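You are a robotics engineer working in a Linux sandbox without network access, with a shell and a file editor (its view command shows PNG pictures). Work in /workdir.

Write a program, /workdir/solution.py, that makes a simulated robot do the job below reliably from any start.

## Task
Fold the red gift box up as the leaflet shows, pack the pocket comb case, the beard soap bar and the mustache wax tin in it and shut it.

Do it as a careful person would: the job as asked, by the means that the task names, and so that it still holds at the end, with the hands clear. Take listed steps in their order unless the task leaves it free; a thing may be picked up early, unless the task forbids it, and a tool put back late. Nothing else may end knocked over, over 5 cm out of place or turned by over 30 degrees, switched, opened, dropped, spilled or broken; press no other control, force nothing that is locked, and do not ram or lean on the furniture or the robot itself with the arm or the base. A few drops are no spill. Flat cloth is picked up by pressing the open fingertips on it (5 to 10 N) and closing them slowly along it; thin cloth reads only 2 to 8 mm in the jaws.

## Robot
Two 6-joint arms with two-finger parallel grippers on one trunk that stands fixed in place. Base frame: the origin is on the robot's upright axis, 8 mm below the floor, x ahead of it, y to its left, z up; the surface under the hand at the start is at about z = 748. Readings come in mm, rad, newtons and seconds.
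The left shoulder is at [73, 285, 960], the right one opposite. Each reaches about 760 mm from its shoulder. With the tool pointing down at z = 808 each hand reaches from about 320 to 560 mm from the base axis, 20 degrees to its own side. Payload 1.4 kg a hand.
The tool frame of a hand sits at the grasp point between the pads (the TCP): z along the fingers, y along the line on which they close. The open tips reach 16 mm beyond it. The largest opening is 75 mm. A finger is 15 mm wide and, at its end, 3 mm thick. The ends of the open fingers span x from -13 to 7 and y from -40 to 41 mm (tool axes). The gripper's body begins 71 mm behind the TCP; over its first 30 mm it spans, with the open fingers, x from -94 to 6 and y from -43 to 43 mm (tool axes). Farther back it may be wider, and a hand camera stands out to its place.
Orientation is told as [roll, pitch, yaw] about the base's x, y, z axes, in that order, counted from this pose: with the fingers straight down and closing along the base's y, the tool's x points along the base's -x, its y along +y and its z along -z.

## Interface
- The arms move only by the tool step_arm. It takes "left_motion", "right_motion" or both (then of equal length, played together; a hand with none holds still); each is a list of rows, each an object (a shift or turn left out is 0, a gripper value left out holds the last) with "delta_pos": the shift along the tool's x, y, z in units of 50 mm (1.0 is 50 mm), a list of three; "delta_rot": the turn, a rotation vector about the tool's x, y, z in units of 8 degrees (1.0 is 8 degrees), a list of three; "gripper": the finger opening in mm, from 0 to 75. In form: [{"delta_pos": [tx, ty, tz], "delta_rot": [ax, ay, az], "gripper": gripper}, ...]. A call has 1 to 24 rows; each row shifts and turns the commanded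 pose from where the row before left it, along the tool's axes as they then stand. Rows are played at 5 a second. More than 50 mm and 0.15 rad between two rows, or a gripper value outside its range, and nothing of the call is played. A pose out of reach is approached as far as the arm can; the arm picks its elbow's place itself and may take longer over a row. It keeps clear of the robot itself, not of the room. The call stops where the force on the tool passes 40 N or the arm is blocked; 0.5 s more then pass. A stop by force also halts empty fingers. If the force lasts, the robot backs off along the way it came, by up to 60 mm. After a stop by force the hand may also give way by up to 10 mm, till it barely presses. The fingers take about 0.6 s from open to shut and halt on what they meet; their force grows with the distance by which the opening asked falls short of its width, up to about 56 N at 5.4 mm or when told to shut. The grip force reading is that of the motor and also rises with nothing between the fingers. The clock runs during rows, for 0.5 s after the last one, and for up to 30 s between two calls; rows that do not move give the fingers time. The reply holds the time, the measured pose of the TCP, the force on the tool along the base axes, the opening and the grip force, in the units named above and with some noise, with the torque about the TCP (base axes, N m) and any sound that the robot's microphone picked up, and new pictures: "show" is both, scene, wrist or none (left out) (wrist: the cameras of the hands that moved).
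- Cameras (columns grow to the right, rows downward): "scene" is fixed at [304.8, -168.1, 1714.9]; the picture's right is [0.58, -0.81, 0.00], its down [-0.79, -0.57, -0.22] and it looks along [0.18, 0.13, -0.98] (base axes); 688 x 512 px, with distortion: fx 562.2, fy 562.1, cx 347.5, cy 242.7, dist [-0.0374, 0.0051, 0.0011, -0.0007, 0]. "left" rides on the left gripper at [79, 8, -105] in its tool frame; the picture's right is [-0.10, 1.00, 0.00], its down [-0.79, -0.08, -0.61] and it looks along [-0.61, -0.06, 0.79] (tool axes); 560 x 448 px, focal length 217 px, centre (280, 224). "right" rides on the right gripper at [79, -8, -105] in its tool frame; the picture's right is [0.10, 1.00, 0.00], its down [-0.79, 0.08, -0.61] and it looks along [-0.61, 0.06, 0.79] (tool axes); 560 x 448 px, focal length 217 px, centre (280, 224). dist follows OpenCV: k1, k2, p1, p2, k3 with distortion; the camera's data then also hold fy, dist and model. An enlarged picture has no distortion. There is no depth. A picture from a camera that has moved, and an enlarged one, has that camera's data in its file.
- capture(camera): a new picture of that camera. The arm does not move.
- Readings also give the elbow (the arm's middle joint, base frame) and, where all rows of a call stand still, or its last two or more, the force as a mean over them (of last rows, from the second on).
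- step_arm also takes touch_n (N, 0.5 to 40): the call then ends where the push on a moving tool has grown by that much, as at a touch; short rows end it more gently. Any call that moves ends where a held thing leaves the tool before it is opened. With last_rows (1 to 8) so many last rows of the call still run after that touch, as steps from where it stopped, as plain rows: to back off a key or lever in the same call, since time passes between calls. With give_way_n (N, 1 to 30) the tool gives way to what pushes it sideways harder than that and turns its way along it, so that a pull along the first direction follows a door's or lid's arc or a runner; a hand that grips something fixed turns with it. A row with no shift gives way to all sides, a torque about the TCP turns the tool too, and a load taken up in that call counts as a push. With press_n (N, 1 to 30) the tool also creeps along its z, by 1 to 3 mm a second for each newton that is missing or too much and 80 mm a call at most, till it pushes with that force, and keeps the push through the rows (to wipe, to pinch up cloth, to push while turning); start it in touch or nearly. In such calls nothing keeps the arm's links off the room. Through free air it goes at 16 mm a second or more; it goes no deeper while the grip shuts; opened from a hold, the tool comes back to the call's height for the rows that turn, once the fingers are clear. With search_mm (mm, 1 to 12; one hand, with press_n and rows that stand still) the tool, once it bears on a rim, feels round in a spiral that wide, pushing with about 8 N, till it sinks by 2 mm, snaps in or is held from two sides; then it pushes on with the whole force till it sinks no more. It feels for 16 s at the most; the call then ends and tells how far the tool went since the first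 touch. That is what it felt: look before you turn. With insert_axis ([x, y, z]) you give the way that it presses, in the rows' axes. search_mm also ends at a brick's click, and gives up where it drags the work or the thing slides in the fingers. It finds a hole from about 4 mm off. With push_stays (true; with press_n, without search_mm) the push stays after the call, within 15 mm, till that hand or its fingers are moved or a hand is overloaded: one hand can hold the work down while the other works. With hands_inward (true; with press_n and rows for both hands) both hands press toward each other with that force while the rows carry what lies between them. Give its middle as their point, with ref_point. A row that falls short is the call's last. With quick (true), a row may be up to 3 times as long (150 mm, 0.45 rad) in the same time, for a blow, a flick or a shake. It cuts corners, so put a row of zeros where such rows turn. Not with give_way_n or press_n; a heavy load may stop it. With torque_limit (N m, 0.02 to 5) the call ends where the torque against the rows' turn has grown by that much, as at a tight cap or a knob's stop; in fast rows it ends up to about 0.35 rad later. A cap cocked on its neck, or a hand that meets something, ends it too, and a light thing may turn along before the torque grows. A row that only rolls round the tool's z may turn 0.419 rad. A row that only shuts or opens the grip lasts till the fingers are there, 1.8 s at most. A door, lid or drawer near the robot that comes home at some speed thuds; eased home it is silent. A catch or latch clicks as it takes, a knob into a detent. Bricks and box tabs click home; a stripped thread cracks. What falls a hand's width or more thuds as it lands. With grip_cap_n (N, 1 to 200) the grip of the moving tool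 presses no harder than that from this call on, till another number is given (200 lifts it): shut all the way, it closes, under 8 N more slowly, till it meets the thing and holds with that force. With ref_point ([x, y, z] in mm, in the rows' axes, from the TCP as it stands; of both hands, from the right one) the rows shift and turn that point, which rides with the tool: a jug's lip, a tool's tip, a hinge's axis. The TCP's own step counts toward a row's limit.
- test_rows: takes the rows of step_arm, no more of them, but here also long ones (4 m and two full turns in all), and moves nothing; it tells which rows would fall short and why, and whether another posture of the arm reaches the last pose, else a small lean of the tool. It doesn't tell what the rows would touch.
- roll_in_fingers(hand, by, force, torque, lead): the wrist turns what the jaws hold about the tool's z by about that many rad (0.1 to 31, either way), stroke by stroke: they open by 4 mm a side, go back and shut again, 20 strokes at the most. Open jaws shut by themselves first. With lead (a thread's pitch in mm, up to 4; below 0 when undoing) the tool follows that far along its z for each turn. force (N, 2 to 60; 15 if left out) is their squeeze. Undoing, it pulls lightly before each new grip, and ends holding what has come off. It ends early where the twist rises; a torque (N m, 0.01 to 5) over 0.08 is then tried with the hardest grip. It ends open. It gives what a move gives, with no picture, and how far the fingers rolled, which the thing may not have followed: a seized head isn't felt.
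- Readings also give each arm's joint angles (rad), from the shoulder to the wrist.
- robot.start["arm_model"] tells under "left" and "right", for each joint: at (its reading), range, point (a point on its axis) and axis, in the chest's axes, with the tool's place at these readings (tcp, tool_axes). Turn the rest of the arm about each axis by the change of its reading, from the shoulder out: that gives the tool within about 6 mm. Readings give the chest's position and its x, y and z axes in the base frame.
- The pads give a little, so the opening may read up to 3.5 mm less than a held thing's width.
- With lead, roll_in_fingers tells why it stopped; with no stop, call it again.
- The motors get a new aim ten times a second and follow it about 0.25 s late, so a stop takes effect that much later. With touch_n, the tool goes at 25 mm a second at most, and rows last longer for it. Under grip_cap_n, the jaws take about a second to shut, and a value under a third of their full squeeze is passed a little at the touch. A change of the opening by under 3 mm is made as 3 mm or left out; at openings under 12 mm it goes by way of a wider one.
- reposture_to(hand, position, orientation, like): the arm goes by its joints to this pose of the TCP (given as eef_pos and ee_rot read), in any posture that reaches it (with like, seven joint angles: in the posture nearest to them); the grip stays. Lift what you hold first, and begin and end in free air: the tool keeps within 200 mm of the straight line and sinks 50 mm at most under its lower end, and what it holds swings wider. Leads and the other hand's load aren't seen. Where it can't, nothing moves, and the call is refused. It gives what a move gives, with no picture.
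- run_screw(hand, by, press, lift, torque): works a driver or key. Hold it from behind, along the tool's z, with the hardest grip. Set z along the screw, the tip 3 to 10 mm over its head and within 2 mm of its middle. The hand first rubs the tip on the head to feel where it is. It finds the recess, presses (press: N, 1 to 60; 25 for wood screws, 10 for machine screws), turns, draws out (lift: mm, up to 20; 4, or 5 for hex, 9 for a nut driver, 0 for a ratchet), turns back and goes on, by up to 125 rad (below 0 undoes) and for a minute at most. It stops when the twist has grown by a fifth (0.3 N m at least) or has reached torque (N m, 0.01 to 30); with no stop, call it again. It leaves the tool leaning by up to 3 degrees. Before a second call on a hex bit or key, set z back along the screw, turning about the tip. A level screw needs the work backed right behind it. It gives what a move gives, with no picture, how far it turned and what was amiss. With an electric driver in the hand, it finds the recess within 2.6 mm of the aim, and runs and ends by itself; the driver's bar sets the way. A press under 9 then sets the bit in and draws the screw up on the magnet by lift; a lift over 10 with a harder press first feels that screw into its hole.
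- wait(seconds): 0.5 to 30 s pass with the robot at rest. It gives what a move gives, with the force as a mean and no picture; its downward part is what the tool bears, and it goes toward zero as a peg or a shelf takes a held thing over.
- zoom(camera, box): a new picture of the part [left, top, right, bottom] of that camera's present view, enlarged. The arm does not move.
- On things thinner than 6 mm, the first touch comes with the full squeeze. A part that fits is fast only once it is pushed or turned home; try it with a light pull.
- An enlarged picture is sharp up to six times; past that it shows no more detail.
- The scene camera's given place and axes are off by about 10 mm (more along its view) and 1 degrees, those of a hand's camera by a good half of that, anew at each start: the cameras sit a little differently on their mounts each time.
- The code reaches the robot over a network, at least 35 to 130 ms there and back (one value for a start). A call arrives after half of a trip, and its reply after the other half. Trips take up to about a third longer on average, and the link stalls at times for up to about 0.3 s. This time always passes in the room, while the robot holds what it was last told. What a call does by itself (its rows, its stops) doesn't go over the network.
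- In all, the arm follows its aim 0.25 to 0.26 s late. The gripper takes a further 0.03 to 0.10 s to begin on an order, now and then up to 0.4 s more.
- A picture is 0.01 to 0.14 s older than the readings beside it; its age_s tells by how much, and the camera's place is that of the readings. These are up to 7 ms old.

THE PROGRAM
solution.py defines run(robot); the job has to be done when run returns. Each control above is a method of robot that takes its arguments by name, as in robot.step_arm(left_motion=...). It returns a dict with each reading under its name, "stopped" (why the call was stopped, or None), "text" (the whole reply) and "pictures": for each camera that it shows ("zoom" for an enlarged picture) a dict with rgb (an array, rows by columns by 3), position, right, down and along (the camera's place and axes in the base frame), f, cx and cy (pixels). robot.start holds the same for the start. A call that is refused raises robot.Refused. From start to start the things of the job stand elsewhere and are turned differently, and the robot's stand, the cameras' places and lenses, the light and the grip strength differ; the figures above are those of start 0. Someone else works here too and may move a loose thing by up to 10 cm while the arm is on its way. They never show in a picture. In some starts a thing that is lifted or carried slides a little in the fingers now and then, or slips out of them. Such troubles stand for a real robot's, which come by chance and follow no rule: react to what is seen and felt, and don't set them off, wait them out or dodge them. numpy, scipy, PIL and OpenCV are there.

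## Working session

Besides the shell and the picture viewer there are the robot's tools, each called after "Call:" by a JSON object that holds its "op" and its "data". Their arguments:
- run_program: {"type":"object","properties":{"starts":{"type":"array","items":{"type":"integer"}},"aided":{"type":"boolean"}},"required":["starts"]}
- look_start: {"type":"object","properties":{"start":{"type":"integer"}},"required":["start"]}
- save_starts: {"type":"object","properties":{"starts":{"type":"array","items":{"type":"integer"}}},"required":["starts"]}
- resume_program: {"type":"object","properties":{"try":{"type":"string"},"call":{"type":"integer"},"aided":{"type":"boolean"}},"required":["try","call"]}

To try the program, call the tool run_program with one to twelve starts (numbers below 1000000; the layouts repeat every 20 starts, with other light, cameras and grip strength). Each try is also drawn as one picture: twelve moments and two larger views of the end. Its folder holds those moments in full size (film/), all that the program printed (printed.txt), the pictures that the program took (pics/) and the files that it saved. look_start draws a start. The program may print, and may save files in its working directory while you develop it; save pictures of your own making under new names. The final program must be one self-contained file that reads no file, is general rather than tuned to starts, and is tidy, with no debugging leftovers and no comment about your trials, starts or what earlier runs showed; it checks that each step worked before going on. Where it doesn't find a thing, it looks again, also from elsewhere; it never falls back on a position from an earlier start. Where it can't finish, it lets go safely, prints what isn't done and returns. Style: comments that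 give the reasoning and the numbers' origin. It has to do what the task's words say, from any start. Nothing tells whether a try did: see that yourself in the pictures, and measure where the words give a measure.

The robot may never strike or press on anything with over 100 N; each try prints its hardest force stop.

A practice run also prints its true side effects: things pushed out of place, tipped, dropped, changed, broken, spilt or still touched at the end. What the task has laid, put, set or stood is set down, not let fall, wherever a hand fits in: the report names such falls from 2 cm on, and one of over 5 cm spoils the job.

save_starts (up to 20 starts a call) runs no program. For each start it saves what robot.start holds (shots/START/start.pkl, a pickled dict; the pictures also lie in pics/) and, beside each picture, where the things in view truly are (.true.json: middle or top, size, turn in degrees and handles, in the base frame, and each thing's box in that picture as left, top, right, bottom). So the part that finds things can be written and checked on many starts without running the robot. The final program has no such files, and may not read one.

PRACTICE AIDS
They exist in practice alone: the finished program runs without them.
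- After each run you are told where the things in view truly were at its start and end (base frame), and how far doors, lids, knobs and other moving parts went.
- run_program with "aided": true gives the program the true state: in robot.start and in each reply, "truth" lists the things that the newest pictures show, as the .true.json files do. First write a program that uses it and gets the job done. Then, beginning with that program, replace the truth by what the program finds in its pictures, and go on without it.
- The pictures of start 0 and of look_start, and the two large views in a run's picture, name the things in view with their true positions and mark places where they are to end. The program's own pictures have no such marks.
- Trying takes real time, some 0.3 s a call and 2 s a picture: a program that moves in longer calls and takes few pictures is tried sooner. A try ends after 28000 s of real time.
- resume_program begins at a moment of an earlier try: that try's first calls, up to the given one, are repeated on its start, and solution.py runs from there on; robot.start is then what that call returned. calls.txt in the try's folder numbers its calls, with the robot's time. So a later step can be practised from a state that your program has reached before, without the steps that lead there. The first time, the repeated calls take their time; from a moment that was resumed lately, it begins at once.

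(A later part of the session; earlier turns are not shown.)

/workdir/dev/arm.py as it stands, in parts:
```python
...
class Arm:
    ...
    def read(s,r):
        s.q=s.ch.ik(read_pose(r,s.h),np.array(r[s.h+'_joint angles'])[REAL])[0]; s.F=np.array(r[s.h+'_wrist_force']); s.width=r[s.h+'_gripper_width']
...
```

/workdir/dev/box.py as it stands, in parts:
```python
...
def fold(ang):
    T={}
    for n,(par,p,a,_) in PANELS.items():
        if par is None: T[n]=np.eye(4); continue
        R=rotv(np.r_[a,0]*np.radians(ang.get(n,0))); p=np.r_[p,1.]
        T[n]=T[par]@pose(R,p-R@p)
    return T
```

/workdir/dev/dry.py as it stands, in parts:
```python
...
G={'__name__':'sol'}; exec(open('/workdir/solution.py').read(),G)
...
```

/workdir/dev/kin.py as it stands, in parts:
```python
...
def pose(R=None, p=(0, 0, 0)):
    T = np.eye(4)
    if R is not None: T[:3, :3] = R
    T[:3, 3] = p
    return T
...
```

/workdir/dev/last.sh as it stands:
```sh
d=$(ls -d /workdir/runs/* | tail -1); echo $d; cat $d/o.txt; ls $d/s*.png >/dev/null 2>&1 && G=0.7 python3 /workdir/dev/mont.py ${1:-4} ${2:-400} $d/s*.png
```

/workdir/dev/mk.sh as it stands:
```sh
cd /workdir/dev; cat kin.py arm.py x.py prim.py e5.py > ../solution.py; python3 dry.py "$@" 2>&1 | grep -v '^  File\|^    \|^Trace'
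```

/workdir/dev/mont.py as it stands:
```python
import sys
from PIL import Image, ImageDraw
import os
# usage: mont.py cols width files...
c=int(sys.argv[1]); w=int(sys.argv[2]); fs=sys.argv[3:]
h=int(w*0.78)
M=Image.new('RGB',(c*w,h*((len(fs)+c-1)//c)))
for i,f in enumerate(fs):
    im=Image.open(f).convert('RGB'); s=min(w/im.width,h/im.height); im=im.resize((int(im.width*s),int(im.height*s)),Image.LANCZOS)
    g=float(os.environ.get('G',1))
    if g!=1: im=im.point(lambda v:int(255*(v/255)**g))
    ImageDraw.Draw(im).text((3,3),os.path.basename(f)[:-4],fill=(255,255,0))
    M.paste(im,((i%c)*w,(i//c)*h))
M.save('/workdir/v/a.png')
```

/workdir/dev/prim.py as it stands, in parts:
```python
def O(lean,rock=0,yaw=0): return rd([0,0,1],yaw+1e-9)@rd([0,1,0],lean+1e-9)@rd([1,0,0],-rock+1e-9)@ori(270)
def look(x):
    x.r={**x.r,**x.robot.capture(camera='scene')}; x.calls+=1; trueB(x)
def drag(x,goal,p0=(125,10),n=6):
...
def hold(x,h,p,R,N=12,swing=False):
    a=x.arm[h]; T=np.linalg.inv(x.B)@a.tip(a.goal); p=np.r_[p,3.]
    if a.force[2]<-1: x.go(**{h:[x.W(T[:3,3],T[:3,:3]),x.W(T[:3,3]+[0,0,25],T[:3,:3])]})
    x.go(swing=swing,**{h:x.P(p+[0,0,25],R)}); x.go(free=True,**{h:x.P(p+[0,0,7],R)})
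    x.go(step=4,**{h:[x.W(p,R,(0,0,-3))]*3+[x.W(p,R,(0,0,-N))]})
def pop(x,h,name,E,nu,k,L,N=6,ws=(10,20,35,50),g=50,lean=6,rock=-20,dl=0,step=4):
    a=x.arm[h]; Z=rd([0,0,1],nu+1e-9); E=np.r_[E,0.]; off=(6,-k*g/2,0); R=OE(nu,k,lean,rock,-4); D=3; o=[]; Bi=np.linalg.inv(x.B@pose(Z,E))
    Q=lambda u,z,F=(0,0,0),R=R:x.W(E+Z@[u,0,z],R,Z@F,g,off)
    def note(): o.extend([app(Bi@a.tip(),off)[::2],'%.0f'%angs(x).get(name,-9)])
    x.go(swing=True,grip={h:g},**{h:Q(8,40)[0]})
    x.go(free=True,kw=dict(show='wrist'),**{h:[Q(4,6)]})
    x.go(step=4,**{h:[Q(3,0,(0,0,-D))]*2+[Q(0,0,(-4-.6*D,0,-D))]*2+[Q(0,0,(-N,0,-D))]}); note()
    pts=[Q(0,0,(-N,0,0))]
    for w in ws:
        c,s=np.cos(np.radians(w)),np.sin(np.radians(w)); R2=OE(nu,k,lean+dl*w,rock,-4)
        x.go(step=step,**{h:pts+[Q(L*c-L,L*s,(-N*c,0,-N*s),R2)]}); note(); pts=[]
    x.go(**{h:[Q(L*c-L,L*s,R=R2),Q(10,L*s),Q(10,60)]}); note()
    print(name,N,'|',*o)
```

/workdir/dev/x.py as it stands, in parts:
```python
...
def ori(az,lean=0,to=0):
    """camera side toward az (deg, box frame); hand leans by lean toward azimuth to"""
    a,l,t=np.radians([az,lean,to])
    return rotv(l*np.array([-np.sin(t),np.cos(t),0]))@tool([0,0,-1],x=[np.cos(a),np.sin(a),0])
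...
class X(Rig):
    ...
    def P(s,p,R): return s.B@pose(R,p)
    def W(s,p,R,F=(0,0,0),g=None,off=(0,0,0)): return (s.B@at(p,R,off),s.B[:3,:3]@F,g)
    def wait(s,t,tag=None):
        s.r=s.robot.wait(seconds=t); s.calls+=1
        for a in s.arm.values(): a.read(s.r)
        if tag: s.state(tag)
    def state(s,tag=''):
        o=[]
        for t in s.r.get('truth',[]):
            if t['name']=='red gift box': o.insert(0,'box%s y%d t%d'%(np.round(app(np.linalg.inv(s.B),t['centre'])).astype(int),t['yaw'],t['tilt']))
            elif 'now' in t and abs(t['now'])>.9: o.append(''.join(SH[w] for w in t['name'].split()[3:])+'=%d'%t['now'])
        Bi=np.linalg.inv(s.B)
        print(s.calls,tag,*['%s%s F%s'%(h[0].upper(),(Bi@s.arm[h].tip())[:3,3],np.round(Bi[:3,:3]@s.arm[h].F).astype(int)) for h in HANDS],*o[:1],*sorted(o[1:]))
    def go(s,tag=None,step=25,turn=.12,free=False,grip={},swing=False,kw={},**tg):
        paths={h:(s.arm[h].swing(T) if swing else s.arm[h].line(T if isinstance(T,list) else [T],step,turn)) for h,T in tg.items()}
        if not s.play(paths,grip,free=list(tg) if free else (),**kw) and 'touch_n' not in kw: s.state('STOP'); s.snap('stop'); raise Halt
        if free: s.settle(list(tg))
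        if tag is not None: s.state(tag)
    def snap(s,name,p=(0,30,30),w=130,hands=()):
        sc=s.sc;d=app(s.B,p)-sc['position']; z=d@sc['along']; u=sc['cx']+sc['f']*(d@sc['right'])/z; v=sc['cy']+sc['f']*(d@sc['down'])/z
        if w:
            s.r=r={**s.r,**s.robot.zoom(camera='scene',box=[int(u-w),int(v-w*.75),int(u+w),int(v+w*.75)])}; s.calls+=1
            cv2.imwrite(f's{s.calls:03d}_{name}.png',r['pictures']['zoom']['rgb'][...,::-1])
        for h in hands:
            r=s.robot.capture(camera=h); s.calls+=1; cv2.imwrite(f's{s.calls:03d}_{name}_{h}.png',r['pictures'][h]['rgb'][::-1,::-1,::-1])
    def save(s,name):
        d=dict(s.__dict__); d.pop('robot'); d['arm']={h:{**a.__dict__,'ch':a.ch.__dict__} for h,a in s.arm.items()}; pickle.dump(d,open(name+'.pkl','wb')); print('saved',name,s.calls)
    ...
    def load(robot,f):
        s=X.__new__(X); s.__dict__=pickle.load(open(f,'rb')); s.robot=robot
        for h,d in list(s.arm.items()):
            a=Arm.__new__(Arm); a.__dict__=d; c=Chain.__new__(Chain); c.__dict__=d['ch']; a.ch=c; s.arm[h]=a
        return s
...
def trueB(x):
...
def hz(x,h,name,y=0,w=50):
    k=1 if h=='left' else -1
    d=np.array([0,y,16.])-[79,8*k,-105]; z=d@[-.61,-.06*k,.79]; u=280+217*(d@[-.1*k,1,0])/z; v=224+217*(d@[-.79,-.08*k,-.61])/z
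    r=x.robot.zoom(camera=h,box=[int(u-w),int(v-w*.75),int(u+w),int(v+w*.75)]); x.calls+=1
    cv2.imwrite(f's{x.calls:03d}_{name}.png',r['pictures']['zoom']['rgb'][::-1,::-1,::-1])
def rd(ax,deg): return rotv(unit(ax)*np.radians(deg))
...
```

```bash
cd /workdir/dev
python3 - <<'EOF'
s=open('prim.py').read()
s=s.replace("dl=0,step=4):","dl=0,step=4,t=6,again=False):").replace("    x.go(swing=True,grip={h:g},**{h:Q(8,40)[0]})","    if not again: x.go(swing=True,grip={h:g},**{h:Q(8,40)[0]})")
s=s.replace("    x.go(**{h:[Q(L*c-L,L*s,R=R2),Q(10,L*s),Q(10,60)]})","    x.wait(t); x.go(**{h:[Q(L*c-L,L*s,R=R2),Q(10,L*s*.7),Q(10,25)]})")
s=s.replace("-4-.6*D","-min(N,4)-.6*D")
open('prim.py','w').write(s)
EOF
cat > e5.py <<'EOF'
def run(robot):
    x=X.load(robot,'/workdir/runs/028_start2/a.pkl'); P=x.P; W=x.W; a=x.arm['right']; trueB(x)
    RL=ori(190,40,215); RR=ori(350,40,325)
    hold(x,'left',(-30,180),RL,14); trueB(x)
    pop(x,'right','right lid wing',(129.5,180),0,1,49.5,ws=(10,20,40))
    pop(x,'right','right lid wing',(129.5,180),0,1,49.5,N=4,ws=(20,40,55),again=True)
    RL=ori(180,40,190)
    hold(x,'left',(-65,-35),RL,10); trueB(x); x.save('a')
    def A(t,u=104,D=0):
        x.ang={'back':t,'right wing':30,'lid':8}; c,s=np.cos(np.radians(t)),np.sin(np.radians(t))
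        R=O(52)@rd([0,0,1],-np.interp(t,[0,90,170],[0,80,110])+1e-9)
        return W([u,56+128*c,128*s],R,(0,0,-D),45,(0,-22.5,0))
    x.go('out',right=[A(20,150),A(2.5,140)],free=True)
    x.go('under',step=5,right=[A(2.5,112),A(6,106),A(10)]); hz(x,'right','3',0)
    for t in (30,60,90,108):
        x.go('t%d'%t,step=15,right=[A(t-15),A(t)])
    x.wait(5)
    x.snap('b')
    x.go('rel',step=15,right=[A(90),A(75),A(60),A(60,180)])
    x.go('leave',left=[W([-65,-35,3],RL),W([-80,-42,20],RL),W([-160,-20,35],RL)],right=A(90,220))
    x.save('c')
    look(x); drag(x,(385,0,-90),(170,-10))
    x.go(swing=True,right=A(80,220)[0]); hold(x,'left',(-65,-35),RL,10,True)
    x.go('in',right=[A(58,180),A(58)])
    x.save('d')
    x.go('t108',step=15,right=[A(65),A(80),A(95),A(108,D=1.5)],kw=dict(show='scene'))
    x.go('leave',left=[W([-65,-35,3],RL),W([-80,-35,20],RL),W([-190,-35,25],RL)])
    for t in (125,145,168):
        x.go('t%d'%t,step=15,right=[A(t-10,D=1.5),A(t,D=1.5)])
    x.wait(10,'held'); x.snap('c')
    x.go('rel',step=15,right=[A(t) for t in (150,135,120,105,95)]+[A(95,180)])
    x.snap('d'); x.state(); x.save('e')
EOF
V='((200,25),(270,10))' sh mk.sh under t60 t145 t168
```

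```text
out rows 11 joint (37, 'r5') gap (214.2, 8, 2) body 63 low 24 r0:right wing=4
under rows 10 joint (37, 'r5') gap (221.9, 8, 0) body 63 low 24
t30 rows 4 joint (37, 'r5') gap (193.5, 8, 0) body 63 low 26
t60 rows 6 joint (38, 'r5') gap (157.5, 8, 0) body 63 low 26
t90 rows 6 joint (38, 'r5') gap (141.5, 8, 0) body 63 low 26
t108 rows 4 joint (37, 'r3') gap (140.5, 2, 0) body 63 low 26 l8:lid=4
rel rows 15 joint (37, 'r5') gap (141.5, 8, 0) body 63 low 26
leave rows 9 joint (25, 'l3') gap (245.6, 2, 0) body 62 low 26
drag rows 21 joint (34, 'r3') gap (201.5, 8, 8) body 93 low 54 l8:left wing=0 r8:right wing=4
in rows 7 joint (34, 'r4') gap (159.7, 8, 0) body 124 low 26
t108 rows 10 joint (38, 'r5') gap (140.4, 2, 0) body 124 low 26 l8:lid=4
leave rows 10 joint (37, 'l3') gap (140.8, 2, 0) body 124 low 26
t125 rows 4 joint (39, 'r5') gap (267.2, 7, 0) body 124 low 48
t145 rows 4 joint (28, 'r3') gap (270.8, 6, 4) body 93 low 48
t168 rows 5 joint (18, 'r3') gap (269.1, 6, 6) body 49 low 15
rel rows 20 joint (20, 'r3') gap (264.9, 2, 0) body 87 low 48
 rows 20 joint (20, 'r3') gap (264.9, 2, 0) body 87 low 48
```

View /workdir/v/a.png

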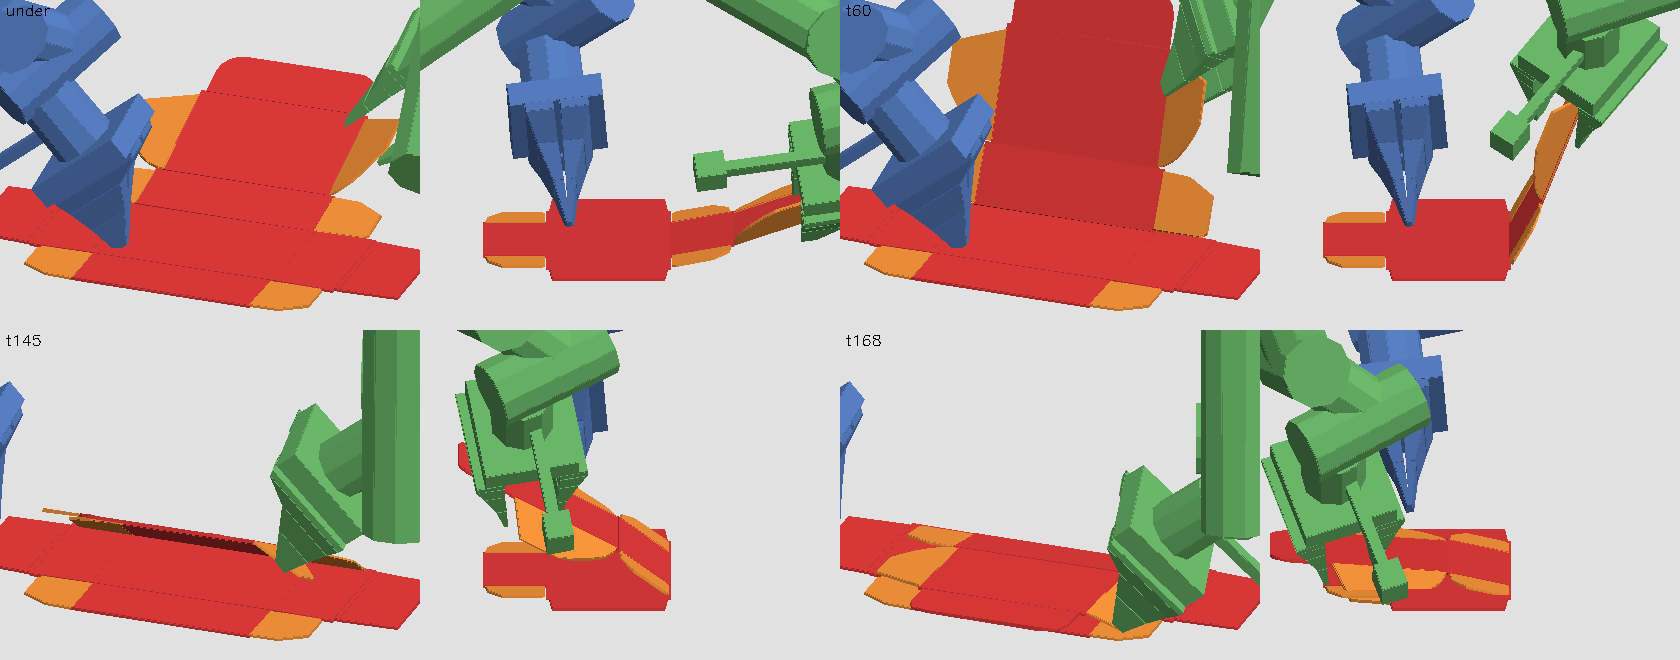

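```bash
cd /workdir/dev; python3 - <<'EOF'
s=open('e5.py').read()
s=s.replace("R=O(52)@rd([0,0,1],-np.interp(t,[0,90,170],[0,80,110])+1e-9)","R=O(52,-5)").replace("45,(0,-22.5,0))","0,(5,0,0))")
s=s.replace("x.go('t%d'%t,step=15,right=[A(t-10,D=1.5),A(t,D=1.5)])","x.go('t%d'%t,step=15,right=[A(t-10,85,D=1.5),A(t,85,D=1.5)])").replace("[A(t) for t in (150,135,120,105,95)]+[A(95,180)]","[A(t,90) for t in (150,135,120,105,90)]+[A(90,180)]")
s=s.replace("x.go('out',right=[A(20,150),A(2.5,140)],free=True)","x.go('out',right=[A(20,165),A(2.5,140)],free=True,grip=dict(right=0))")
s=s.replace("    RL=ori(180,40,190)\n","    RL=ori(180,40,190); x.go(right=P([140,180,55],O(6,-20)))\n")
open('e5.py','w').write(s)
EOF
sh mk.sh | grep 'WARN\|rror\|Unre' | sort | uniq | head
```

```text
(no output)
```

Call:
{"op": "resume_program", "data": {"try": "runs/028_start2", "call": 47, "aided": true}}

```text
start 2: the program ran to its end; ended at 187 s after 73 calls; force stops 0; side effects: none; picture: runs/030_start2/film.png
truly, at the start (base frame, mm): red gift box middle [294.0, -11.0, 740.0], turned -96.0 degrees; pocket comb case middle [451.0, -274.0, 747.0], turned 103.0 degrees; red gift box inside top [298.0, -12.0, 741.0], turned -96.0 degrees; beard soap bar middle [376.0, -442.0, 749.0], turned -41.0 degrees; mustache wax tin middle [416.0, 338.0, 748.0], turned 178.0 degrees; red gift box front wall middle [210.0, -2.0, 740.0], turned to 0.0 degrees (shut 90.0, open 0.0); red gift box left outer wall middle [306.0, 106.0, 740.0], turned to -0.0 degrees (shut 90.0, open 0.0); red gift box left front ear middle [223.0, 107.0, 740.0], turned to -0.0 degrees (shut 90.0, open 0.0); red gift box left wall top middle [310.0, 137.0, 740.0], turned to 0.0 degrees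 (shut 90.0, open 0.0); red gift box right wall top middle [279.0, -159.0, 740.0], turned to 0.0 degrees (shut 90.0, open 0.0); red gift box right inner wall middle [276.0, -190.0, 740.0], turned to 0.0 degrees (shut 90.0, open 0.0); red gift box back wall middle [379.0, -20.0, 740.0], turned to -0.0 degrees (shut 90.0, open 0.0); red gift box right outer wall middle [282.0, -128.0, 740.0], turned to -0.0 degrees (shut 90.0, open 0.0); red gift box left back ear middle [389.0, 90.0, 740.0], turned to 0.0 degrees (shut 90.0, open 0.0); red gift box left inner wall middle [313.0, 167.0, 740.0], turned to 0.0 degrees (shut 90.0, open 0.0); red gift box right back ear middle [366.0, -130.0, 740.0], turned to 0.0 degrees (shut 90.0, open 0.0)
truly, at the end (base frame, mm): red gift box middle [376.0, -1.0, 740.0], turned -91.0 degrees; pocket comb case middle [451.0, -274.0, 747.0], turned 103.0 degrees; red gift box inside top [380.0, -1.0, 741.0], turned -91.0 degrees; beard soap bar middle [376.0, -442.0, 749.0], turned -41.0 degrees; mustache wax tin middle [416.0, 338.0, 748.0], turned 178.0 degrees; red gift box left inner wall middle [379.0, 178.0, 740.0], turned to 0.1 degrees (shut 90.0, open 0.0); red gift box left wall top middle [378.0, 148.0, 740.0], turned to -0.1 degrees (shut 90.0, open 0.0); red gift box left outer wall middle [378.0, 116.0, 740.0], turned to 0.0 degrees (shut 90.0, open 0.0); red gift box left front ear middle [295.0, 111.0, 740.0], turned to 0.0 degrees (shut 90.0, open 0.0); red gift box right inner wall middle [374.0, -181.0, 740.0], turned to 0.1 degrees (shut 90.0, open 0.0); red gift box right wall top middle [374.0, -150.0, 740.0], turned to -0.1 degrees (shut 90.0, open 0.0); red gift box left back ear middle [461.0, 108.0, 740.0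], turned to 0.0 degrees (shut 90.0, open 0.0); red gift box right back ear middle [458.0, -113.0, 740.0], turned to 0.0 degrees (shut 90.0, open 0.0); red gift box right outer wall middle [375.0, -119.0, 740.0], turned to 0.0 degrees (shut 90.0, open 0.0); red gift box right lid wing middle [545.0, -103.0, 751.0], turned to 29.4 degrees (shut 90.0, open 0.0); red gift box front wall middle [292.0, 0.0, 740.0], turned to 0.0 degrees (shut 90.0, open 0.0)
truly, parts that move: red gift box front wall turns from 90 (shut) to 0 (open) degrees: 0 at the start, 0 to 0 on the way, 0 at the end; red gift box left outer wall turns from 90 (shut) to 0 (open) degrees: -0 at the start, -0 to -0 on the way, 0 at the end; red gift box left front ear turns from 90 (shut) to 0 (open) degrees: -0 at the start, -0 to -0 on the way, 0 at the end; red gift box left wall top turns from 90 (shut) to 0 (open) degrees: 0 at the start, -0.1 to 0.2 on the way, -0.1 at the end; red gift box right wall top turns from 90 (shut) to 0 (open) degrees: 0 at the start, -0.1 to 0.3 on the way, -0.1 at the end; red gift box right inner wall turns from 90 (shut) to 0 (open) degrees: 0 at the start, 0 to 0.1 on the way, 0.1 at the end; red gift box back wall turns from 90 (shut) to 0 (open) degrees: -0 at the start, -0 to 12.9 on the way, -0 at the end; red gift box right outer wall turns from 90 (shut) to 0 (open) degrees: -0 at the start, -0 to -0 on the way, 0 at the end
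```

```bash
sh /workdir/dev/last.sh 4 380
```

```text
/workdir/runs/030_start2
right lid wing 6 | [-3.8  0.6] 0 [-3.8  2.6] 1 [-4.4  9.9] 10 [-7.4 20.7] 23 [ 6.7 25.7] 8
right lid wing 4 | [-3.5  0.1] 8 [-5.4 10.1] 19 [-12.7  24.3] 37 [-21.8  33.8] 54 [ 7.3 23.2] 29
saved a 81
86 out L[-67.8 -39.7   5. ] F[-3 -1 18] R[141.6 188.5   5.7] F[0 0 1] box[0 0 1] y-90 t0 Rlg=28
87 under L[-67.8 -39.7   5. ] F[-3 -2 19] R[104.8 186.1  17.9] F[0 0 0] box[0 0 1] y-90 t0 Rlg=40 bw=1
89 t30 L[-67.7 -39.6   5. ] F[-4 -2 19] R[104.3 169.5  58.2] F[ 0  1 -2] box[0 0 1] y-90 t0 Rlg=51 bw=12 l=6
90 t60 L[-67.7 -39.6   5. ] F[-4 -1 19] R[105.2 125.6 108.6] F[1 2 0] box[1 0 1] y-90 t0 Rlg=29
91 t90 L[-67.6 -39.6   5. ] F[-4 -1 19] R[105.4  60.7 126.8] F[1 2 0] box[1 0 1] y-90 t0 Rlg=29
92 t108 L[-67.6 -39.6   5. ] F[-4 -2 18] R[104.3  20.5 120.8] F[ 1  1 -1] box[1 0 1] y-90 t0
95 rel L[-67.3 -39.4   4.6] F[-3 -2 18] R[177.2 124.1 110.6] F[-1 -1  0] box[1 1 1] y-90 t0 Rlg=29
96 leave L[-158.3  -16.6   37.7] F[ 1 -1 -2] R[218.5  63.5 127.3] F[1 2 0] box[2 2 1] y-90 t0
saved c 96
104 drag L[-171.9   49.7   25.8] F[-1  0 -1] R[162.9  46.3  22.1] F[ 0 -1 -1] box[-4 48  1] y-91 t0 Rlg=29
111 in L[-67.5 -38.9   4.5] F[-4 -2 17] R[105.9 128.8 108.9] F[-1  3 -1] box[0 0 1] y-91 t0 Rlg=29
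saved d 111
112 t108 L[-67.5 -38.9   4.5] F[-2 -2 18] R[106.5  20.3 116.7] F[1 1 0] box[1 0 1] y-91 t0
113 leave L[-187.8  -32.4   27.4] F[0 0 0] R[106.4  20.2 116.7] F[-1  2  0] box[0 0 1] y-91 t0
114 t125 L[-188.1  -32.6   27.4] F[ 0  0 -1] R[ 87.1 -13.9 100.5] F[ 0  2 -1] box[0 0 1] y-91 t0
115 t145 L[-188.1  -32.6   27.4] F[1 0 0] R[ 87.4 -46.1  70. ] F[0 1 1] box[0 0 1] y-91 t0
116 t168 L[-188.1  -32.6   27.4] F[1 0 0] R[ 87.1 -67.3  22.7] F[1 1 1] box[0 0 1] y-91 t0
117 held L[-188.1  -32.6   27.4] F[ 0  0 -1] R[ 87.1 -67.3  22.7] F[1 0 1] box[0 0 1] y-91 t0
119 rel L[-188.1  -32.6   27.4] F[ 1 -1 -1] R[177.2  59.  125.9] F[-1 -2  0] box[0 0 1] y-91 t0 Rlg=29
120  L[-188.1  -32.6   27.4] F[ 1 -1 -1] R[177.2  59.  125.9] F[-1 -2  0] box[0 0 1] y-91 t0 Rlg=29
saved e 120
```

View /workdir/v/a.png

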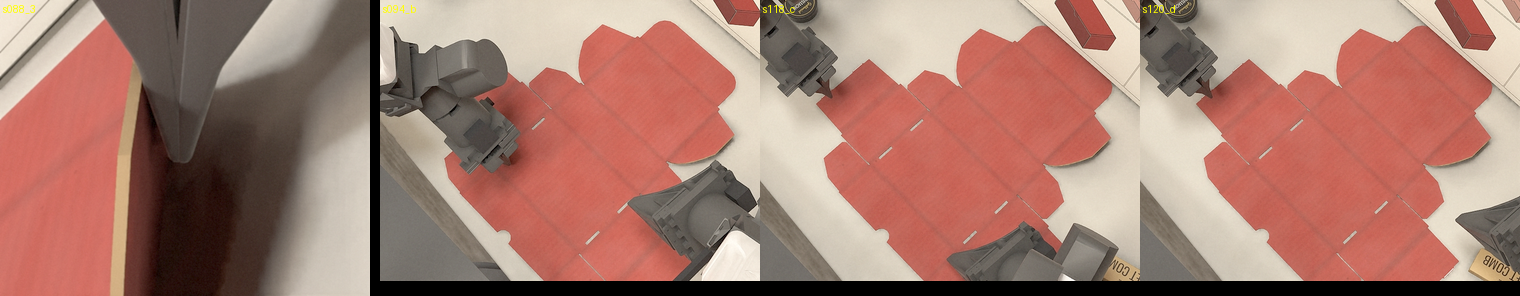

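```bash
cd /workdir/dev; cat > e5.py <<'EOF'
def run(robot):
    x=X.load(robot,'/workdir/runs/030_start2/a.pkl'); P=x.P; W=x.W; a=x.arm['right']
    RL=ori(180,40,190)
    def A(t,u=None,D=0):
        x.ang={'back':max(0,t-10),'right wing':33,'lid':8}; c,s=np.cos(np.radians(t)),np.sin(np.radians(t))
        R=O(np.interp(t,[3,25,60,100,170],[58,78,75,55,50]),-5)
        return W([u or np.interp(t,[3,10,20,35],[112,102,88,68]),56+128*c,128*s],R,(0,0,-D),0,(3,0,0))
    x.go('out',right=[P([165,180,40],O(50,-5)),A(2.5,140)],free=True,grip=dict(right=0))
    x.go('under',step=5,right=[A(2.5,116),A(6),A(10)]); hz(x,'right','3',0)
    for t in (20,35,60,90,108):
        x.go('t%d'%t,step=15,right=[A(t-7),A(t)])
    x.wait(5)
    x.snap('b')
    x.go('rel',step=15,right=[A(90),A(75),A(55),A(55,180)])
    x.go('leave',left=[W([-65,-35,3],RL),W([-80,-42,20],RL),W([-160,-20,35],RL)],right=A(90,220))
    x.save('c')
    look(x); drag(x,(385,0,-90),(170,-10))
    x.go(swing=True,right=A(80,220)[0]); hold(x,'left',(-65,-35),RL,10,True)
    x.go('in',right=[A(48,180),A(48)])
    x.save('d')
    x.go('t108',step=15,right=[A(65),A(80),A(95),A(108,D=1.5)],kw=dict(show='scene'))
    x.go('leave',left=[W([-65,-35,3],RL),W([-80,-35,20],RL),W([-190,-35,25],RL)])
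    for t in (125,145,168):
        x.go('t%d'%t,step=15,right=[A(t-10,D=1.5),A(t,D=1.5)])
    x.wait(10,'held'); x.snap('c')
    x.go('rel',step=15,right=[A(t) for t in (150,135,120,105,90)]+[A(90,180)])
    x.snap('d'); x.state(); x.save('e')
EOF
sh mk.sh
```

```text
out rows 9 joint (31, 'r5') gap (243.8, 8, 11) body 61 low 11
under rows 11 joint (25, 'r5') gap (260.4, 8, 0) body 61 low 11 r0:right wing=0
t20 rows 3 joint (17, 'r5') gap (240.3, 8, 0) body 61 low 25 r1:right wing=0
t35 rows 4 joint (14, 'r5') gap (208.3, 8, 0) body 61 low 29 r4:lid=3 r4:right wing=0
t60 rows 5 joint (16, 'r5') gap (170.2, 8, 0) body 61 low 29 r4:lid=1 r0:right wing=0
t90 rows 6 joint (20, 'r5') gap (129.4, 8, 0) body 61 low 29 r0:lid=0 r0:right wing=0
t108 rows 4 joint (35, 'r5') gap (116.3, 8, 0) body 61 low 29 r0:lid=0 r4:right wing=0
rel rows 17 joint (13, 'r5') gap (129.4, 8, 0) body 61 low 29
leave rows 9 joint (17, 'r5') gap (264.9, 8, 0) body 64 low 26
drag rows 21 joint (35, 'r3') gap (201.5, 8, 8) body 95 low 54 l8:left wing=0 r8:right wing=0
in rows 9 joint (12, 'r5') gap (184.1, 8, 0) body 124 low 26 r4:lid=2 r4:right wing=0
t108 rows 11 joint (17, 'r5') gap (112.9, 8, 0) body 124 low 26 r0:lid=0 r4:right wing=0
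leave rows 10 joint (37, 'l3') gap (112.9, 8, 0) body 124 low 26 r0:lid=0 r4:right wing=0
t125 rows 4 joint (38, 'r5') gap (235.5, 2, 0) body 100 low 48 r0:lid=0 r0:right wing=0
t145 rows 4 joint (39, 'r3') gap (238.3, 6, 0) body 60 low 48 r0:lid=0 r4:right wing=0
t168 rows 4 joint (33, 'r3') gap (250.3, 6, 0) body 33 low 44 r0:lid=1 r4:right wing=0
rel rows 23 joint (28, 'r5') gap (235.4, 2, 0) body 52 low 48
 rows 23 joint (28, 'r5') gap (235.4, 2, 0) body 52 low 48
```

Call:
{"op": "resume_program", "data": {"try": "runs/030_start2", "call": 81, "aided": true}}

```text
start 2: the program ran to its end; ended at 190 s after 41 calls; force stops 0; side effects: none; picture: runs/031_start2/film.png
truly, at the start (base frame, mm): red gift box middle [294.0, -11.0, 740.0], turned -96.0 degrees; pocket comb case middle [451.0, -274.0, 747.0], turned 103.0 degrees; red gift box inside top [298.0, -12.0, 741.0], turned -96.0 degrees; beard soap bar middle [376.0, -442.0, 749.0], turned -41.0 degrees; mustache wax tin middle [416.0, 338.0, 748.0], turned 178.0 degrees; red gift box front wall middle [210.0, -2.0, 740.0], turned to 0.0 degrees (shut 90.0, open 0.0); red gift box left outer wall middle [306.0, 106.0, 740.0], turned to -0.0 degrees (shut 90.0, open 0.0); red gift box left front ear middle [223.0, 107.0, 740.0], turned to -0.0 degrees (shut 90.0, open 0.0); red gift box left wall top middle [310.0, 137.0, 740.0], turned to 0.0 degrees (shut 90.0, open 0.0); red gift box right wall top middle [279.0, -159.0, 740.0], turned to 0.0 degrees (shut 90.0, open 0.0); red gift box right inner wall middle [276.0, -190.0, 740.0], turned to 0.0 degrees (shut 90.0, open 0.0); red gift box back wall middle [379.0, -20.0, 740.0], turned to -0.0 degrees (shut 90.0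, open 0.0); red gift box right outer wall middle [282.0, -128.0, 740.0], turned to -0.0 degrees (shut 90.0, open 0.0); red gift box left back ear middle [389.0, 90.0, 740.0], turned to 0.0 degrees (shut 90.0, open 0.0); red gift box left inner wall middle [313.0, 167.0, 740.0], turned to 0.0 degrees (shut 90.0, open 0.0); red gift box right back ear middle [366.0, -130.0, 740.0], turned to 0.0 degrees (shut 90.0, open 0.0)
truly, at the end (base frame, mm): red gift box middle [378.0, 0.0, 740.0], turned -87.0 degrees; pocket comb case middle [451.0, -274.0, 747.0], turned 103.0 degrees; red gift box inside top [382.0, 0.0, 741.0], turned -87.0 degrees; beard soap bar middle [376.0, -442.0, 749.0], turned -41.0 degrees; mustache wax tin middle [416.0, 338.0, 748.0], turned 178.0 degrees; red gift box left inner wall middle [367.0, 179.0, 740.0], turned to 0.1 degrees (shut 90.0, open 0.0); red gift box left wall top middle [369.0, 148.0, 740.0], turned to -0.1 degrees (shut 90.0, open 0.0); red gift box left outer wall middle [371.0, 117.0, 740.0], turned to 0.0 degrees (shut 90.0, open 0.0); red gift box left front ear middle [288.0, 105.0, 740.0], turned to 0.0 degrees (shut 90.0, open 0.0); red gift box right inner wall middle [388.0, -179.0, 740.0], turned to 0.0 degrees (shut 90.0, open 0.0); red gift box right wall top middle [386.0, -149.0, 740.0], turned to -0.0 degrees (shut 90.0, open 0.0); red gift box left back ear middle [454.0, 115.0, 740.0], turned to 0.0 degrees (shut 90.0, open 0.0); red gift box right back ear middle [467.0, -106.0, 740.0], turned to 0.0 degrees (shut 90.0, open 0.0); red gift box right outer wall middle [385.0, -117.0, 740.0], turned to 0.0 degrees (shut 90.0, open 0.0); red gift box right lid wing middle [554.0, -87.0, 753.0], turned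 to 35.7 degrees (shut 90.0, open 0.0); red gift box right front ear middle [301.0, -115.0, 740.0], turned to 0.0 degrees (shut 90.0, open 0.0)
truly, parts that move: red gift box front wall turns from 90 (shut) to 0 (open) degrees: 0 at the start, 0 to 0 on the way, 0 at the end; red gift box left outer wall turns from 90 (shut) to 0 (open) degrees: -0 at the start, -0 to -0 on the way, 0 at the end; red gift box left front ear turns from 90 (shut) to 0 (open) degrees: -0 at the start, -0 to 0.1 on the way, 0 at the end; red gift box left wall top turns from 90 (shut) to 0 (open) degrees: 0 at the start, -0.1 to 0.2 on the way, -0.1 at the end; red gift box right wall top turns from 90 (shut) to 0 (open) degrees: 0 at the start, 0 to 0.3 on the way, -0 at the end; red gift box right inner wall turns from 90 (shut) to 0 (open) degrees: 0 at the start, 0 to 0 on the way, 0 at the end; red gift box back wall turns from 90 (shut) to 0 (open) degrees: -0 at the start, -0 to 8.8 on the way, -0 at the end; red gift box right outer wall turns from 90 (shut) to 0 (open) degrees: -0 at the start, -0 to -0 on the way, 0 at the end
```

```bash
sh /workdir/dev/last.sh 4 380
```

```text
/workdir/runs/031_start2
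84 out L[-67.8 -39.5   4.7] F[-4 -2 18] R[140.3 186.2   5.6] F[1 3 0] box[0 0 1] y-90 t0 Rlg=28
85 under L[-67.7 -39.5   4.7] F[-4 -1 18] R[105.3 184.8  17.4] F[ 1  2 -1] box[0 0 1] y-90 t0 Rlg=36
87 t20 L[-67.6 -39.1   4.7] F[-4 -2 19] R[ 91.8 180.5  36.9] F[ 1  2 -2] box[0 2 1] y-89 t0 Rlg=45 bw=8 l=4
88 t35 L[-68.  -38.5   5. ] F[-3 -1 16] R[ 68.8 165.4  66. ] F[ 0  2 -1] box[-5  9  1] y-84 t0 Rlg=47
89 t60 L[-67.9 -38.5   5. ] F[-3 -1 17] R[ 67.1 121.1 110.1] F[ 0  2 -2] box[-5  9  1] y-84 t0 Rlg=35
90 t90 L[-67.9 -38.5   5. ] F[-4 -2 17] R[ 67.7  58.5 128.2] F[ 1  1 -1] box[-5  9  1] y-84 t0 Rlg=35
91 t108 L[-67.8 -38.5   5. ] F[-4 -2 18] R[ 67.3  19.2 121.2] F[1 1 0] box[-5  9  1] y-84 t0
94 rel L[-67.6 -38.4   5. ] F[-3 -1 17] R[176.7 132.  106.1] F[-2 -2  1] box[-5 10  1] y-84 t0 Rlg=35
95 leave L[-158.3  -16.4   38.2] F[ 0 -1  0] R[217.5  57.5 126.4] F[ 1  1 -2] box[-4 11  1] y-84 t0
saved c 95
103 drag L[-161.2   58.6   26.1] F[ 1  1 -2] R[174.5  20.7  23.9] F[ 0 -1  0] box[ 5 40  1] y-87 t0
113 in L[-67.5 -38.1   4.5] F[-3 -2 16] R[ 69.2 142.9  90.9] F[ 0  2 -1] box[1 0 1] y-87 t0 Rlg=35
saved d 113
114 t108 L[-67.5 -38.1   4.5] F[-3 -1 16] R[ 70.1  15.7 115.6] F[ 0  1 -1] box[1 0 1] y-87 t0
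115 leave L[-188.3  -32.7   25.7] F[ 0  0 -1] R[ 70.   15.5 115.3] F[ 0  2 -1] box[1 1 1] y-87 t0
116 t125 L[-189.3  -35.2   24.7] F[ 0  1 -1] R[ 69.4 -16.7 100.1] F[0 2 0] box[1 1 1] y-87 t0
117 t145 L[-189.3  -35.2   24.7] F[ 0  1 -1] R[ 70.6 -48.3  69.7] F[0 1 1] box[1 1 1] y-87 t0
118 t168 L[-189.3  -35.2   24.7] F[0 1 0] R[ 70.7 -68.9  22.9] F[0 0 1] box[1 1 1] y-87 t0
119 held L[-189.3  -35.2   24.7] F[ 1  0 -1] R[ 70.7 -69.   22.5] F[1 1 0] box[1 1 1] y-87 t0
121 rel L[-189.2  -35.2   24.7] F[ 0  0 -2] R[176.7  58.2 127.6] F[-1 -1 -1] box[1 1 1] y-87 t0 Rlg=35
122  L[-189.2  -35.2   24.7] F[ 0  0 -2] R[176.7  58.2 127.6] F[-1 -1 -1] box[1 1 1] y-87 t0 Rlg=35
saved e 122
```

View /workdir/v/a.png

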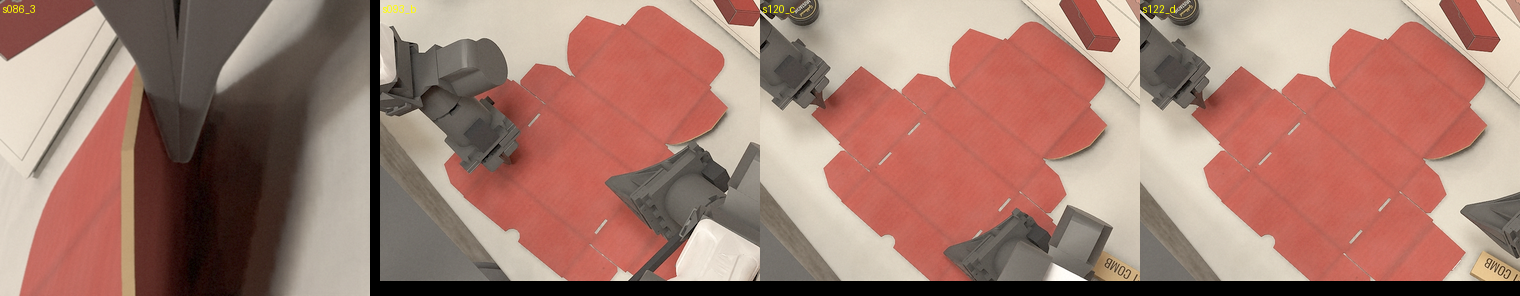

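```bash
cd /workdir/dev
sed -i 's/cat kin.py arm.py x.py prim.py/cat kin.py arm.py x.py box.py prim.py/' mk.sh
python3 - <<'EOF'
s=open('e5.py').read()
i=s.index("    x.go('out'"); j=s.index("    x.go('leave'")
s=s[:i]+'''    def G(t,w=38,d=24,g=None):
        x.ang={'back':t,'right wing':w}
        return (x.B@fold(x.ang)['right wing']@pose(rd([0,0,1],8)@O(90),[80+d,180,1]),np.zeros(3),g)
    x.go('out',right=[P([150,180,55],O(30,-5)),G(0,d=62,g=30)],free=True)
    x.go('on',step=8,right=[G(0,d=26)],free=True)
    x.go('grip',right=[G(0,d=26,g=0)]*6,kw=dict(grip_cap_n=12)); hz(x,'right','3',0)
    for t in (30,60,88):
        x.go('t%d'%t,step=15,right=[G(t-20),G(t-10),G(t)])
    x.wait(6)
    x.snap('b')
    x.go('rel',step=15,right=[G(75,30),G(60,30),G(48,30),G(48,30,g=30),G(48,30),G(48,30,80)])
'''+s[j:]
s=s.replace("right=A(90,220))","right=A(70,220))").replace("A(48,180),A(48)","A(36,180),A(36)").replace("[A(65),A(80)","[A(50),A(65),A(80)").replace("right=A(80,220)[0])","right=A(70,220)[0])")
open('e5.py','w').write(s)
EOF
sh mk.sh | head -12
```

```text
out rows 9 joint (28, 'r4') gap (235.2, 8, 11) body 61 low 29
on rows 5 joint (30, 'r4') gap (248.2, 8, 0) body 61 low 18
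grip rows 6 joint (36, 'r4') gap (258.3, 8, 0) body 61 low 24 r4:right wing=0
t30 rows 6 joint (37, 'r5') gap (221.2, 8, 0) body 61 low 29 r4:right wing=0
t60 rows 6 joint (33, 'r3') gap (182.3, 8, 0) body 61 low 29 r4:right wing=0
sol.Unreachable: right 39.6 [ 0.3  0.4  3.  -1.4  1.  -0.1] [ 372. -101.  864.]
```

```bash
cd /workdir/dev; python3 - <<'EOF'
s=open('e5.py').read()
s=s.replace("def G(t,w=38,d=24,g=None):\n","def G(t,w=None,d=26,g=None):\n        w=w or np.interp(t,[0,60],[38,15])\n").replace("(30,60,88)","(30,55,76)")
s=s.replace("[G(75,30),G(60,30),G(48,30),G(48,30,g=30),G(48,30),G(48,30,80)]","[G(64,17),G(52,17),G(40,17),G(40,17,g=30),G(40,17),G(40,17,80)]").replace("A(36,180),A(36)","A(28,180),A(28)").replace("[A(50),","[A(38),A(50),")
open('e5.py','w').write(s)
EOF
sh mk.sh | head -12
```

```text
out rows 9 joint (28, 'r4') gap (235.2, 8, 11) body 61 low 29
on rows 5 joint (30, 'r4') gap (248.2, 8, 0) body 61 low 18
grip rows 6 joint (36, 'r4') gap (258.3, 8, 0) body 61 low 24 r4:right wing=0
t30 rows 6 joint (28, 'r5') gap (226.2, 8, 0) body 61 low 29 r4:right wing=0
t55 rows 5 joint (19, 'r5') gap (198.0, 8, 0) body 61 low 29 r4:right wing=0
t76 rows 5 joint (18, 'r5') gap (174.7, 8, 0) body 61 low 29 r4:right wing=0
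rel rows 12 joint (17, 'r5') gap (194.2, 8, 0) body 61 low 29
leave rows 9 joint (17, 'r5') gap (257.7, 8, 0) body 64 low 26
drag rows 21 joint (35, 'r3') gap (201.5, 8, 8) body 95 low 54 l8:left wing=2 r6:right wing=0
in rows 10 joint (11, 'r5') gap (219.0, 8, 0) body 124 low 26 r4:lid=5 r1:right wing=0
t108 rows 15 joint (15, 'r5') gap (112.9, 8, 0) body 124 low 26 r0:lid=0 r4:right wing=0
leave rows 10 joint (37, 'l3') gap (112.9, 8, 0) body 124 low 26 r0:lid=0 r4:right wing=0
```

Call:
{"op": "resume_program", "data": {"try": "runs/030_start2", "call": 81, "aided": true}}

```text
start 2: the program ran to its end; ended at 191 s after 42 calls; force stops 0; side effects: none; picture: runs/032_start2/film.png
truly, at the start (base frame, mm): red gift box middle [294.0, -11.0, 740.0], turned -96.0 degrees; pocket comb case middle [451.0, -274.0, 747.0], turned 103.0 degrees; red gift box inside top [298.0, -12.0, 741.0], turned -96.0 degrees; beard soap bar middle [376.0, -442.0, 749.0], turned -41.0 degrees; mustache wax tin middle [416.0, 338.0, 748.0], turned 178.0 degrees; red gift box front wall middle [210.0, -2.0, 740.0], turned to 0.0 degrees (shut 90.0, open 0.0); red gift box left outer wall middle [306.0, 106.0, 740.0], turned to -0.0 degrees (shut 90.0, open 0.0); red gift box left front ear middle [223.0, 107.0, 740.0], turned to -0.0 degrees (shut 90.0, open 0.0); red gift box left wall top middle [310.0, 137.0, 740.0], turned to 0.0 degrees (shut 90.0, open 0.0); red gift box right wall top middle [279.0, -159.0, 740.0], turned to 0.0 degrees (shut 90.0, open 0.0); red gift box right inner wall middle [276.0, -190.0, 740.0], turned to 0.0 degrees (shut 90.0, open 0.0); red gift box back wall middle [379.0, -20.0, 740.0], turned to -0.0 degrees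 (shut 90.0, open 0.0); red gift box right outer wall middle [282.0, -128.0, 740.0], turned to -0.0 degrees (shut 90.0, open 0.0); red gift box left back ear middle [389.0, 90.0, 740.0], turned to 0.0 degrees (shut 90.0, open 0.0); red gift box left inner wall middle [313.0, 167.0, 740.0], turned to 0.0 degrees (shut 90.0, open 0.0); red gift box right back ear middle [366.0, -130.0, 740.0], turned to 0.0 degrees (shut 90.0, open 0.0)
truly, at the end (base frame, mm): red gift box middle [282.0, 94.0, 740.0], turned -133.0 degrees; pocket comb case middle [451.0, -274.0, 747.0], turned 103.0 degrees; red gift box inside top [285.0, 92.0, 741.0], turned -133.0 degrees; beard soap bar middle [376.0, -442.0, 749.0], turned -41.0 degrees; mustache wax tin middle [416.0, 338.0, 748.0], turned 178.0 degrees; red gift box left outer wall middle [362.0, 180.0, 740.0], turned to 0.2 degrees (shut 90.0, open 0.0); red gift box left wall top middle [383.0, 203.0, 741.0], turned to -0.0 degrees (shut 90.0, open 0.0); red gift box left inner wall middle [404.0, 226.0, 741.0], turned to 0.0 degrees (shut 90.0, open 0.0); red gift box left front ear middle [296.0, 232.0, 741.0], turned to 1.0 degrees (shut 90.0, open 0.0); red gift box left back ear middle [412.0, 125.0, 760.0], turned to 0.0 degrees (shut 90.0, open 0.0); red gift box front wall middle [220.0, 152.0, 741.0], turned to 0.9 degrees (shut 90.0, open 0.0); red gift box back wall middle [338.0, 43.0, 762.0], turned to 46.7 degrees (shut 90.0, open 0.0); red gift box tuck flap middle [420.0, -33.0, 882.0], turned to 0.1 degrees (shut 90.0, open 0.0); red gift box left lid wing middle [450.0, 78.0, 824.0], turned to 0.1 degrees (shut 90.0, open 0.0); red gift box right lid wing middle [308.0, -65.0, 830.0], turned to 25.8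 degrees (shut 90.0, open 0.0); red gift box lid middle [380.0, 4.0, 823.0], turned to 0.5 degrees (shut 90.0, open 0.0)
truly, parts that move: red gift box front wall turns from 90 (shut) to 0 (open) degrees: 0 at the start, 0 to 2.2 on the way, 0.9 at the end; red gift box left outer wall turns from 90 (shut) to 0 (open) degrees: -0 at the start, -0 to 1.2 on the way, 0.2 at the end; red gift box left front ear turns from 90 (shut) to 0 (open) degrees: -0 at the start, -0 to 1.1 on the way, 1 at the end; red gift box left wall top turns from 90 (shut) to 0 (open) degrees: 0 at the start, 0 to 0.2 on the way, -0 at the end; red gift box right wall top turns from 90 (shut) to 0 (open) degrees: 0 at the start, 0 to 0.2 on the way, -0 at the end; red gift box right inner wall turns from 90 (shut) to 0 (open) degrees: 0 at the start, -0.1 to 0 on the way, 0 at the end; red gift box back wall turns from 90 (shut) to 0 (open) degrees: -0 at the start, -0 to 64.7 on the way, 46.7 at the end; red gift box right outer wall turns from 90 (shut) to 0 (open) degrees: -0 at the start, -0 to 0.1 on the way, 0 at the end
```

```bash
sh /workdir/dev/last.sh 4 380
```

```text
/workdir/runs/032_start2
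82 out L[-67.9 -39.4   4.7] F[-4 -1 18] R[128.5 179.   39.5] F[ 0 -3  1] box[0 0 1] y-90 t0 Rlg=28
87 on L[-67.7 -39.4   4.7] F[-3 -2 18] R[102.2 179.4  16.2] F[-1 -2  0] box[0 0 1] y-90 t0 Rlg=28
88 grip L[-67.7 -39.4   4.7] F[-4 -1 18] R[ 99.7 178.7  15.6] F[ 1 -2  0] box[0 1 1] y-90 t0 Rlg=38 bw=1
90 t30 L[-67.1 -39.7   5.3] F[-4 -2 18] R[100.7 151.5  61.7] F[-1  2 -2] box[ 2 -1  3] y-91 t1 Low=1 Rlg=26 bw=22 l=5
91 t55 L[-66.3 -39.8   5.2] F[-3 -2 18] R[104.8 118.9  96.8] F[ 0  2 -2] box[ 3 -3  4] y-92 t2 Lfe=1 Low=1 Rlg=16 bw=44 fw=1 l=7
92 t76 L[-65.6 -40.    5.5] F[-4 -1 18] R[109.2  78.5 115. ] F[ 1  2 -2] box[ 5 -5  4] y-94 t2 Lfe=1 Low=1 Rlg=13 bw=64 fw=2 l=7
95 rel L[-65.7 -38.9   4.7] F[-2 -2 15] R[153.3 135.1  97. ] F[-1  0  0] box[3 0 1] y-91 t0 Lfe=1 Rlg=25 bw=30 fw=1
96 leave L[-158.6  -15.6   37.9] F[ 0 -1  0] R[218.8 105.4 122. ] F[-1 -2  1] box[4 1 1] y-91 t0 Lfe=1 Rlg=25 fw=1
saved c 96
104 drag L[-174.7   49.1   25.7] F[0 0 0] R[163.   49.7  23.2] F[ 0  1 -1] box[-5 57  1] y-91 t0 Lfe=1 Rlg=25
114 in L[-67.6 -38.7   4.7] F[-2 -2 16] R[ 82.6 171.3  56.9] F[ 1  3 -2] box[0 0 1] y-91 t0 Lfe=1 Rlg=26 bw=29 fw=1
saved d 114
115 t108 L[-67.5 -38.2   4.7] F[-2  0 15] R[ 71.1  21.3 117.3] F[0 2 0] box[-3  5  1] y-88 t0 Lfe=1 Rlg=27 fw=1 l=5
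116 leave L[-189.8  -32.5   27.8] F[ 0  0 -1] R[ 70.9  20.7 116.5] F[1 1 0] box[-52 -98   1] y-121 t0 Lfe=1 Rlg=27 bw=53
117 t125 L[-190.   -32.6   27.7] F[ 0  0 -1] R[ 72.5 -15.2  99.4] F[0 1 0] box[ -59 -104    1] y-125 t0 Lfe=1 Rlg=27 bw=53
118 t145 L[-190.   -32.6   27.7] F[ 1  1 -1] R[ 71.6 -45.8  68.8] F[0 1 0] box[ -60 -105    1] y-125 t0 Lfe=1 Rlg=27 bw=52
119 t168 L[-190.   -32.6   27.7] F[ 0 -1 -1] R[ 71.6 -68.6  21.9] F[ 1 -1  1] box[ -95 -108   12] y-137 t11 Lfe=1 Rlg=25 bw=44 fw=1
120 held L[-190.   -32.5   27.7] F[1 0 0] R[ 71.6 -68.6  22. ] F[1 0 1] box[ -95 -109    1] y-137 t0 Lfe=1 Rlg=25 bw=45
122 rel L[-190.   -32.5   27.7] F[ 1  0 -1] R[177.7  58.7 127.6] F[ 0 -3  0] box[ -94 -103    1] y-133 t0 Lfe=1 Rlg=25 bw=46
123  L[-190.   -32.5   27.7] F[ 1  0 -1] R[177.7  58.7 127.6] F[ 0 -3  0] box[ -94 -103    1] y-133 t0 Lfe=1 Rlg=25 bw=46
saved e 123
```

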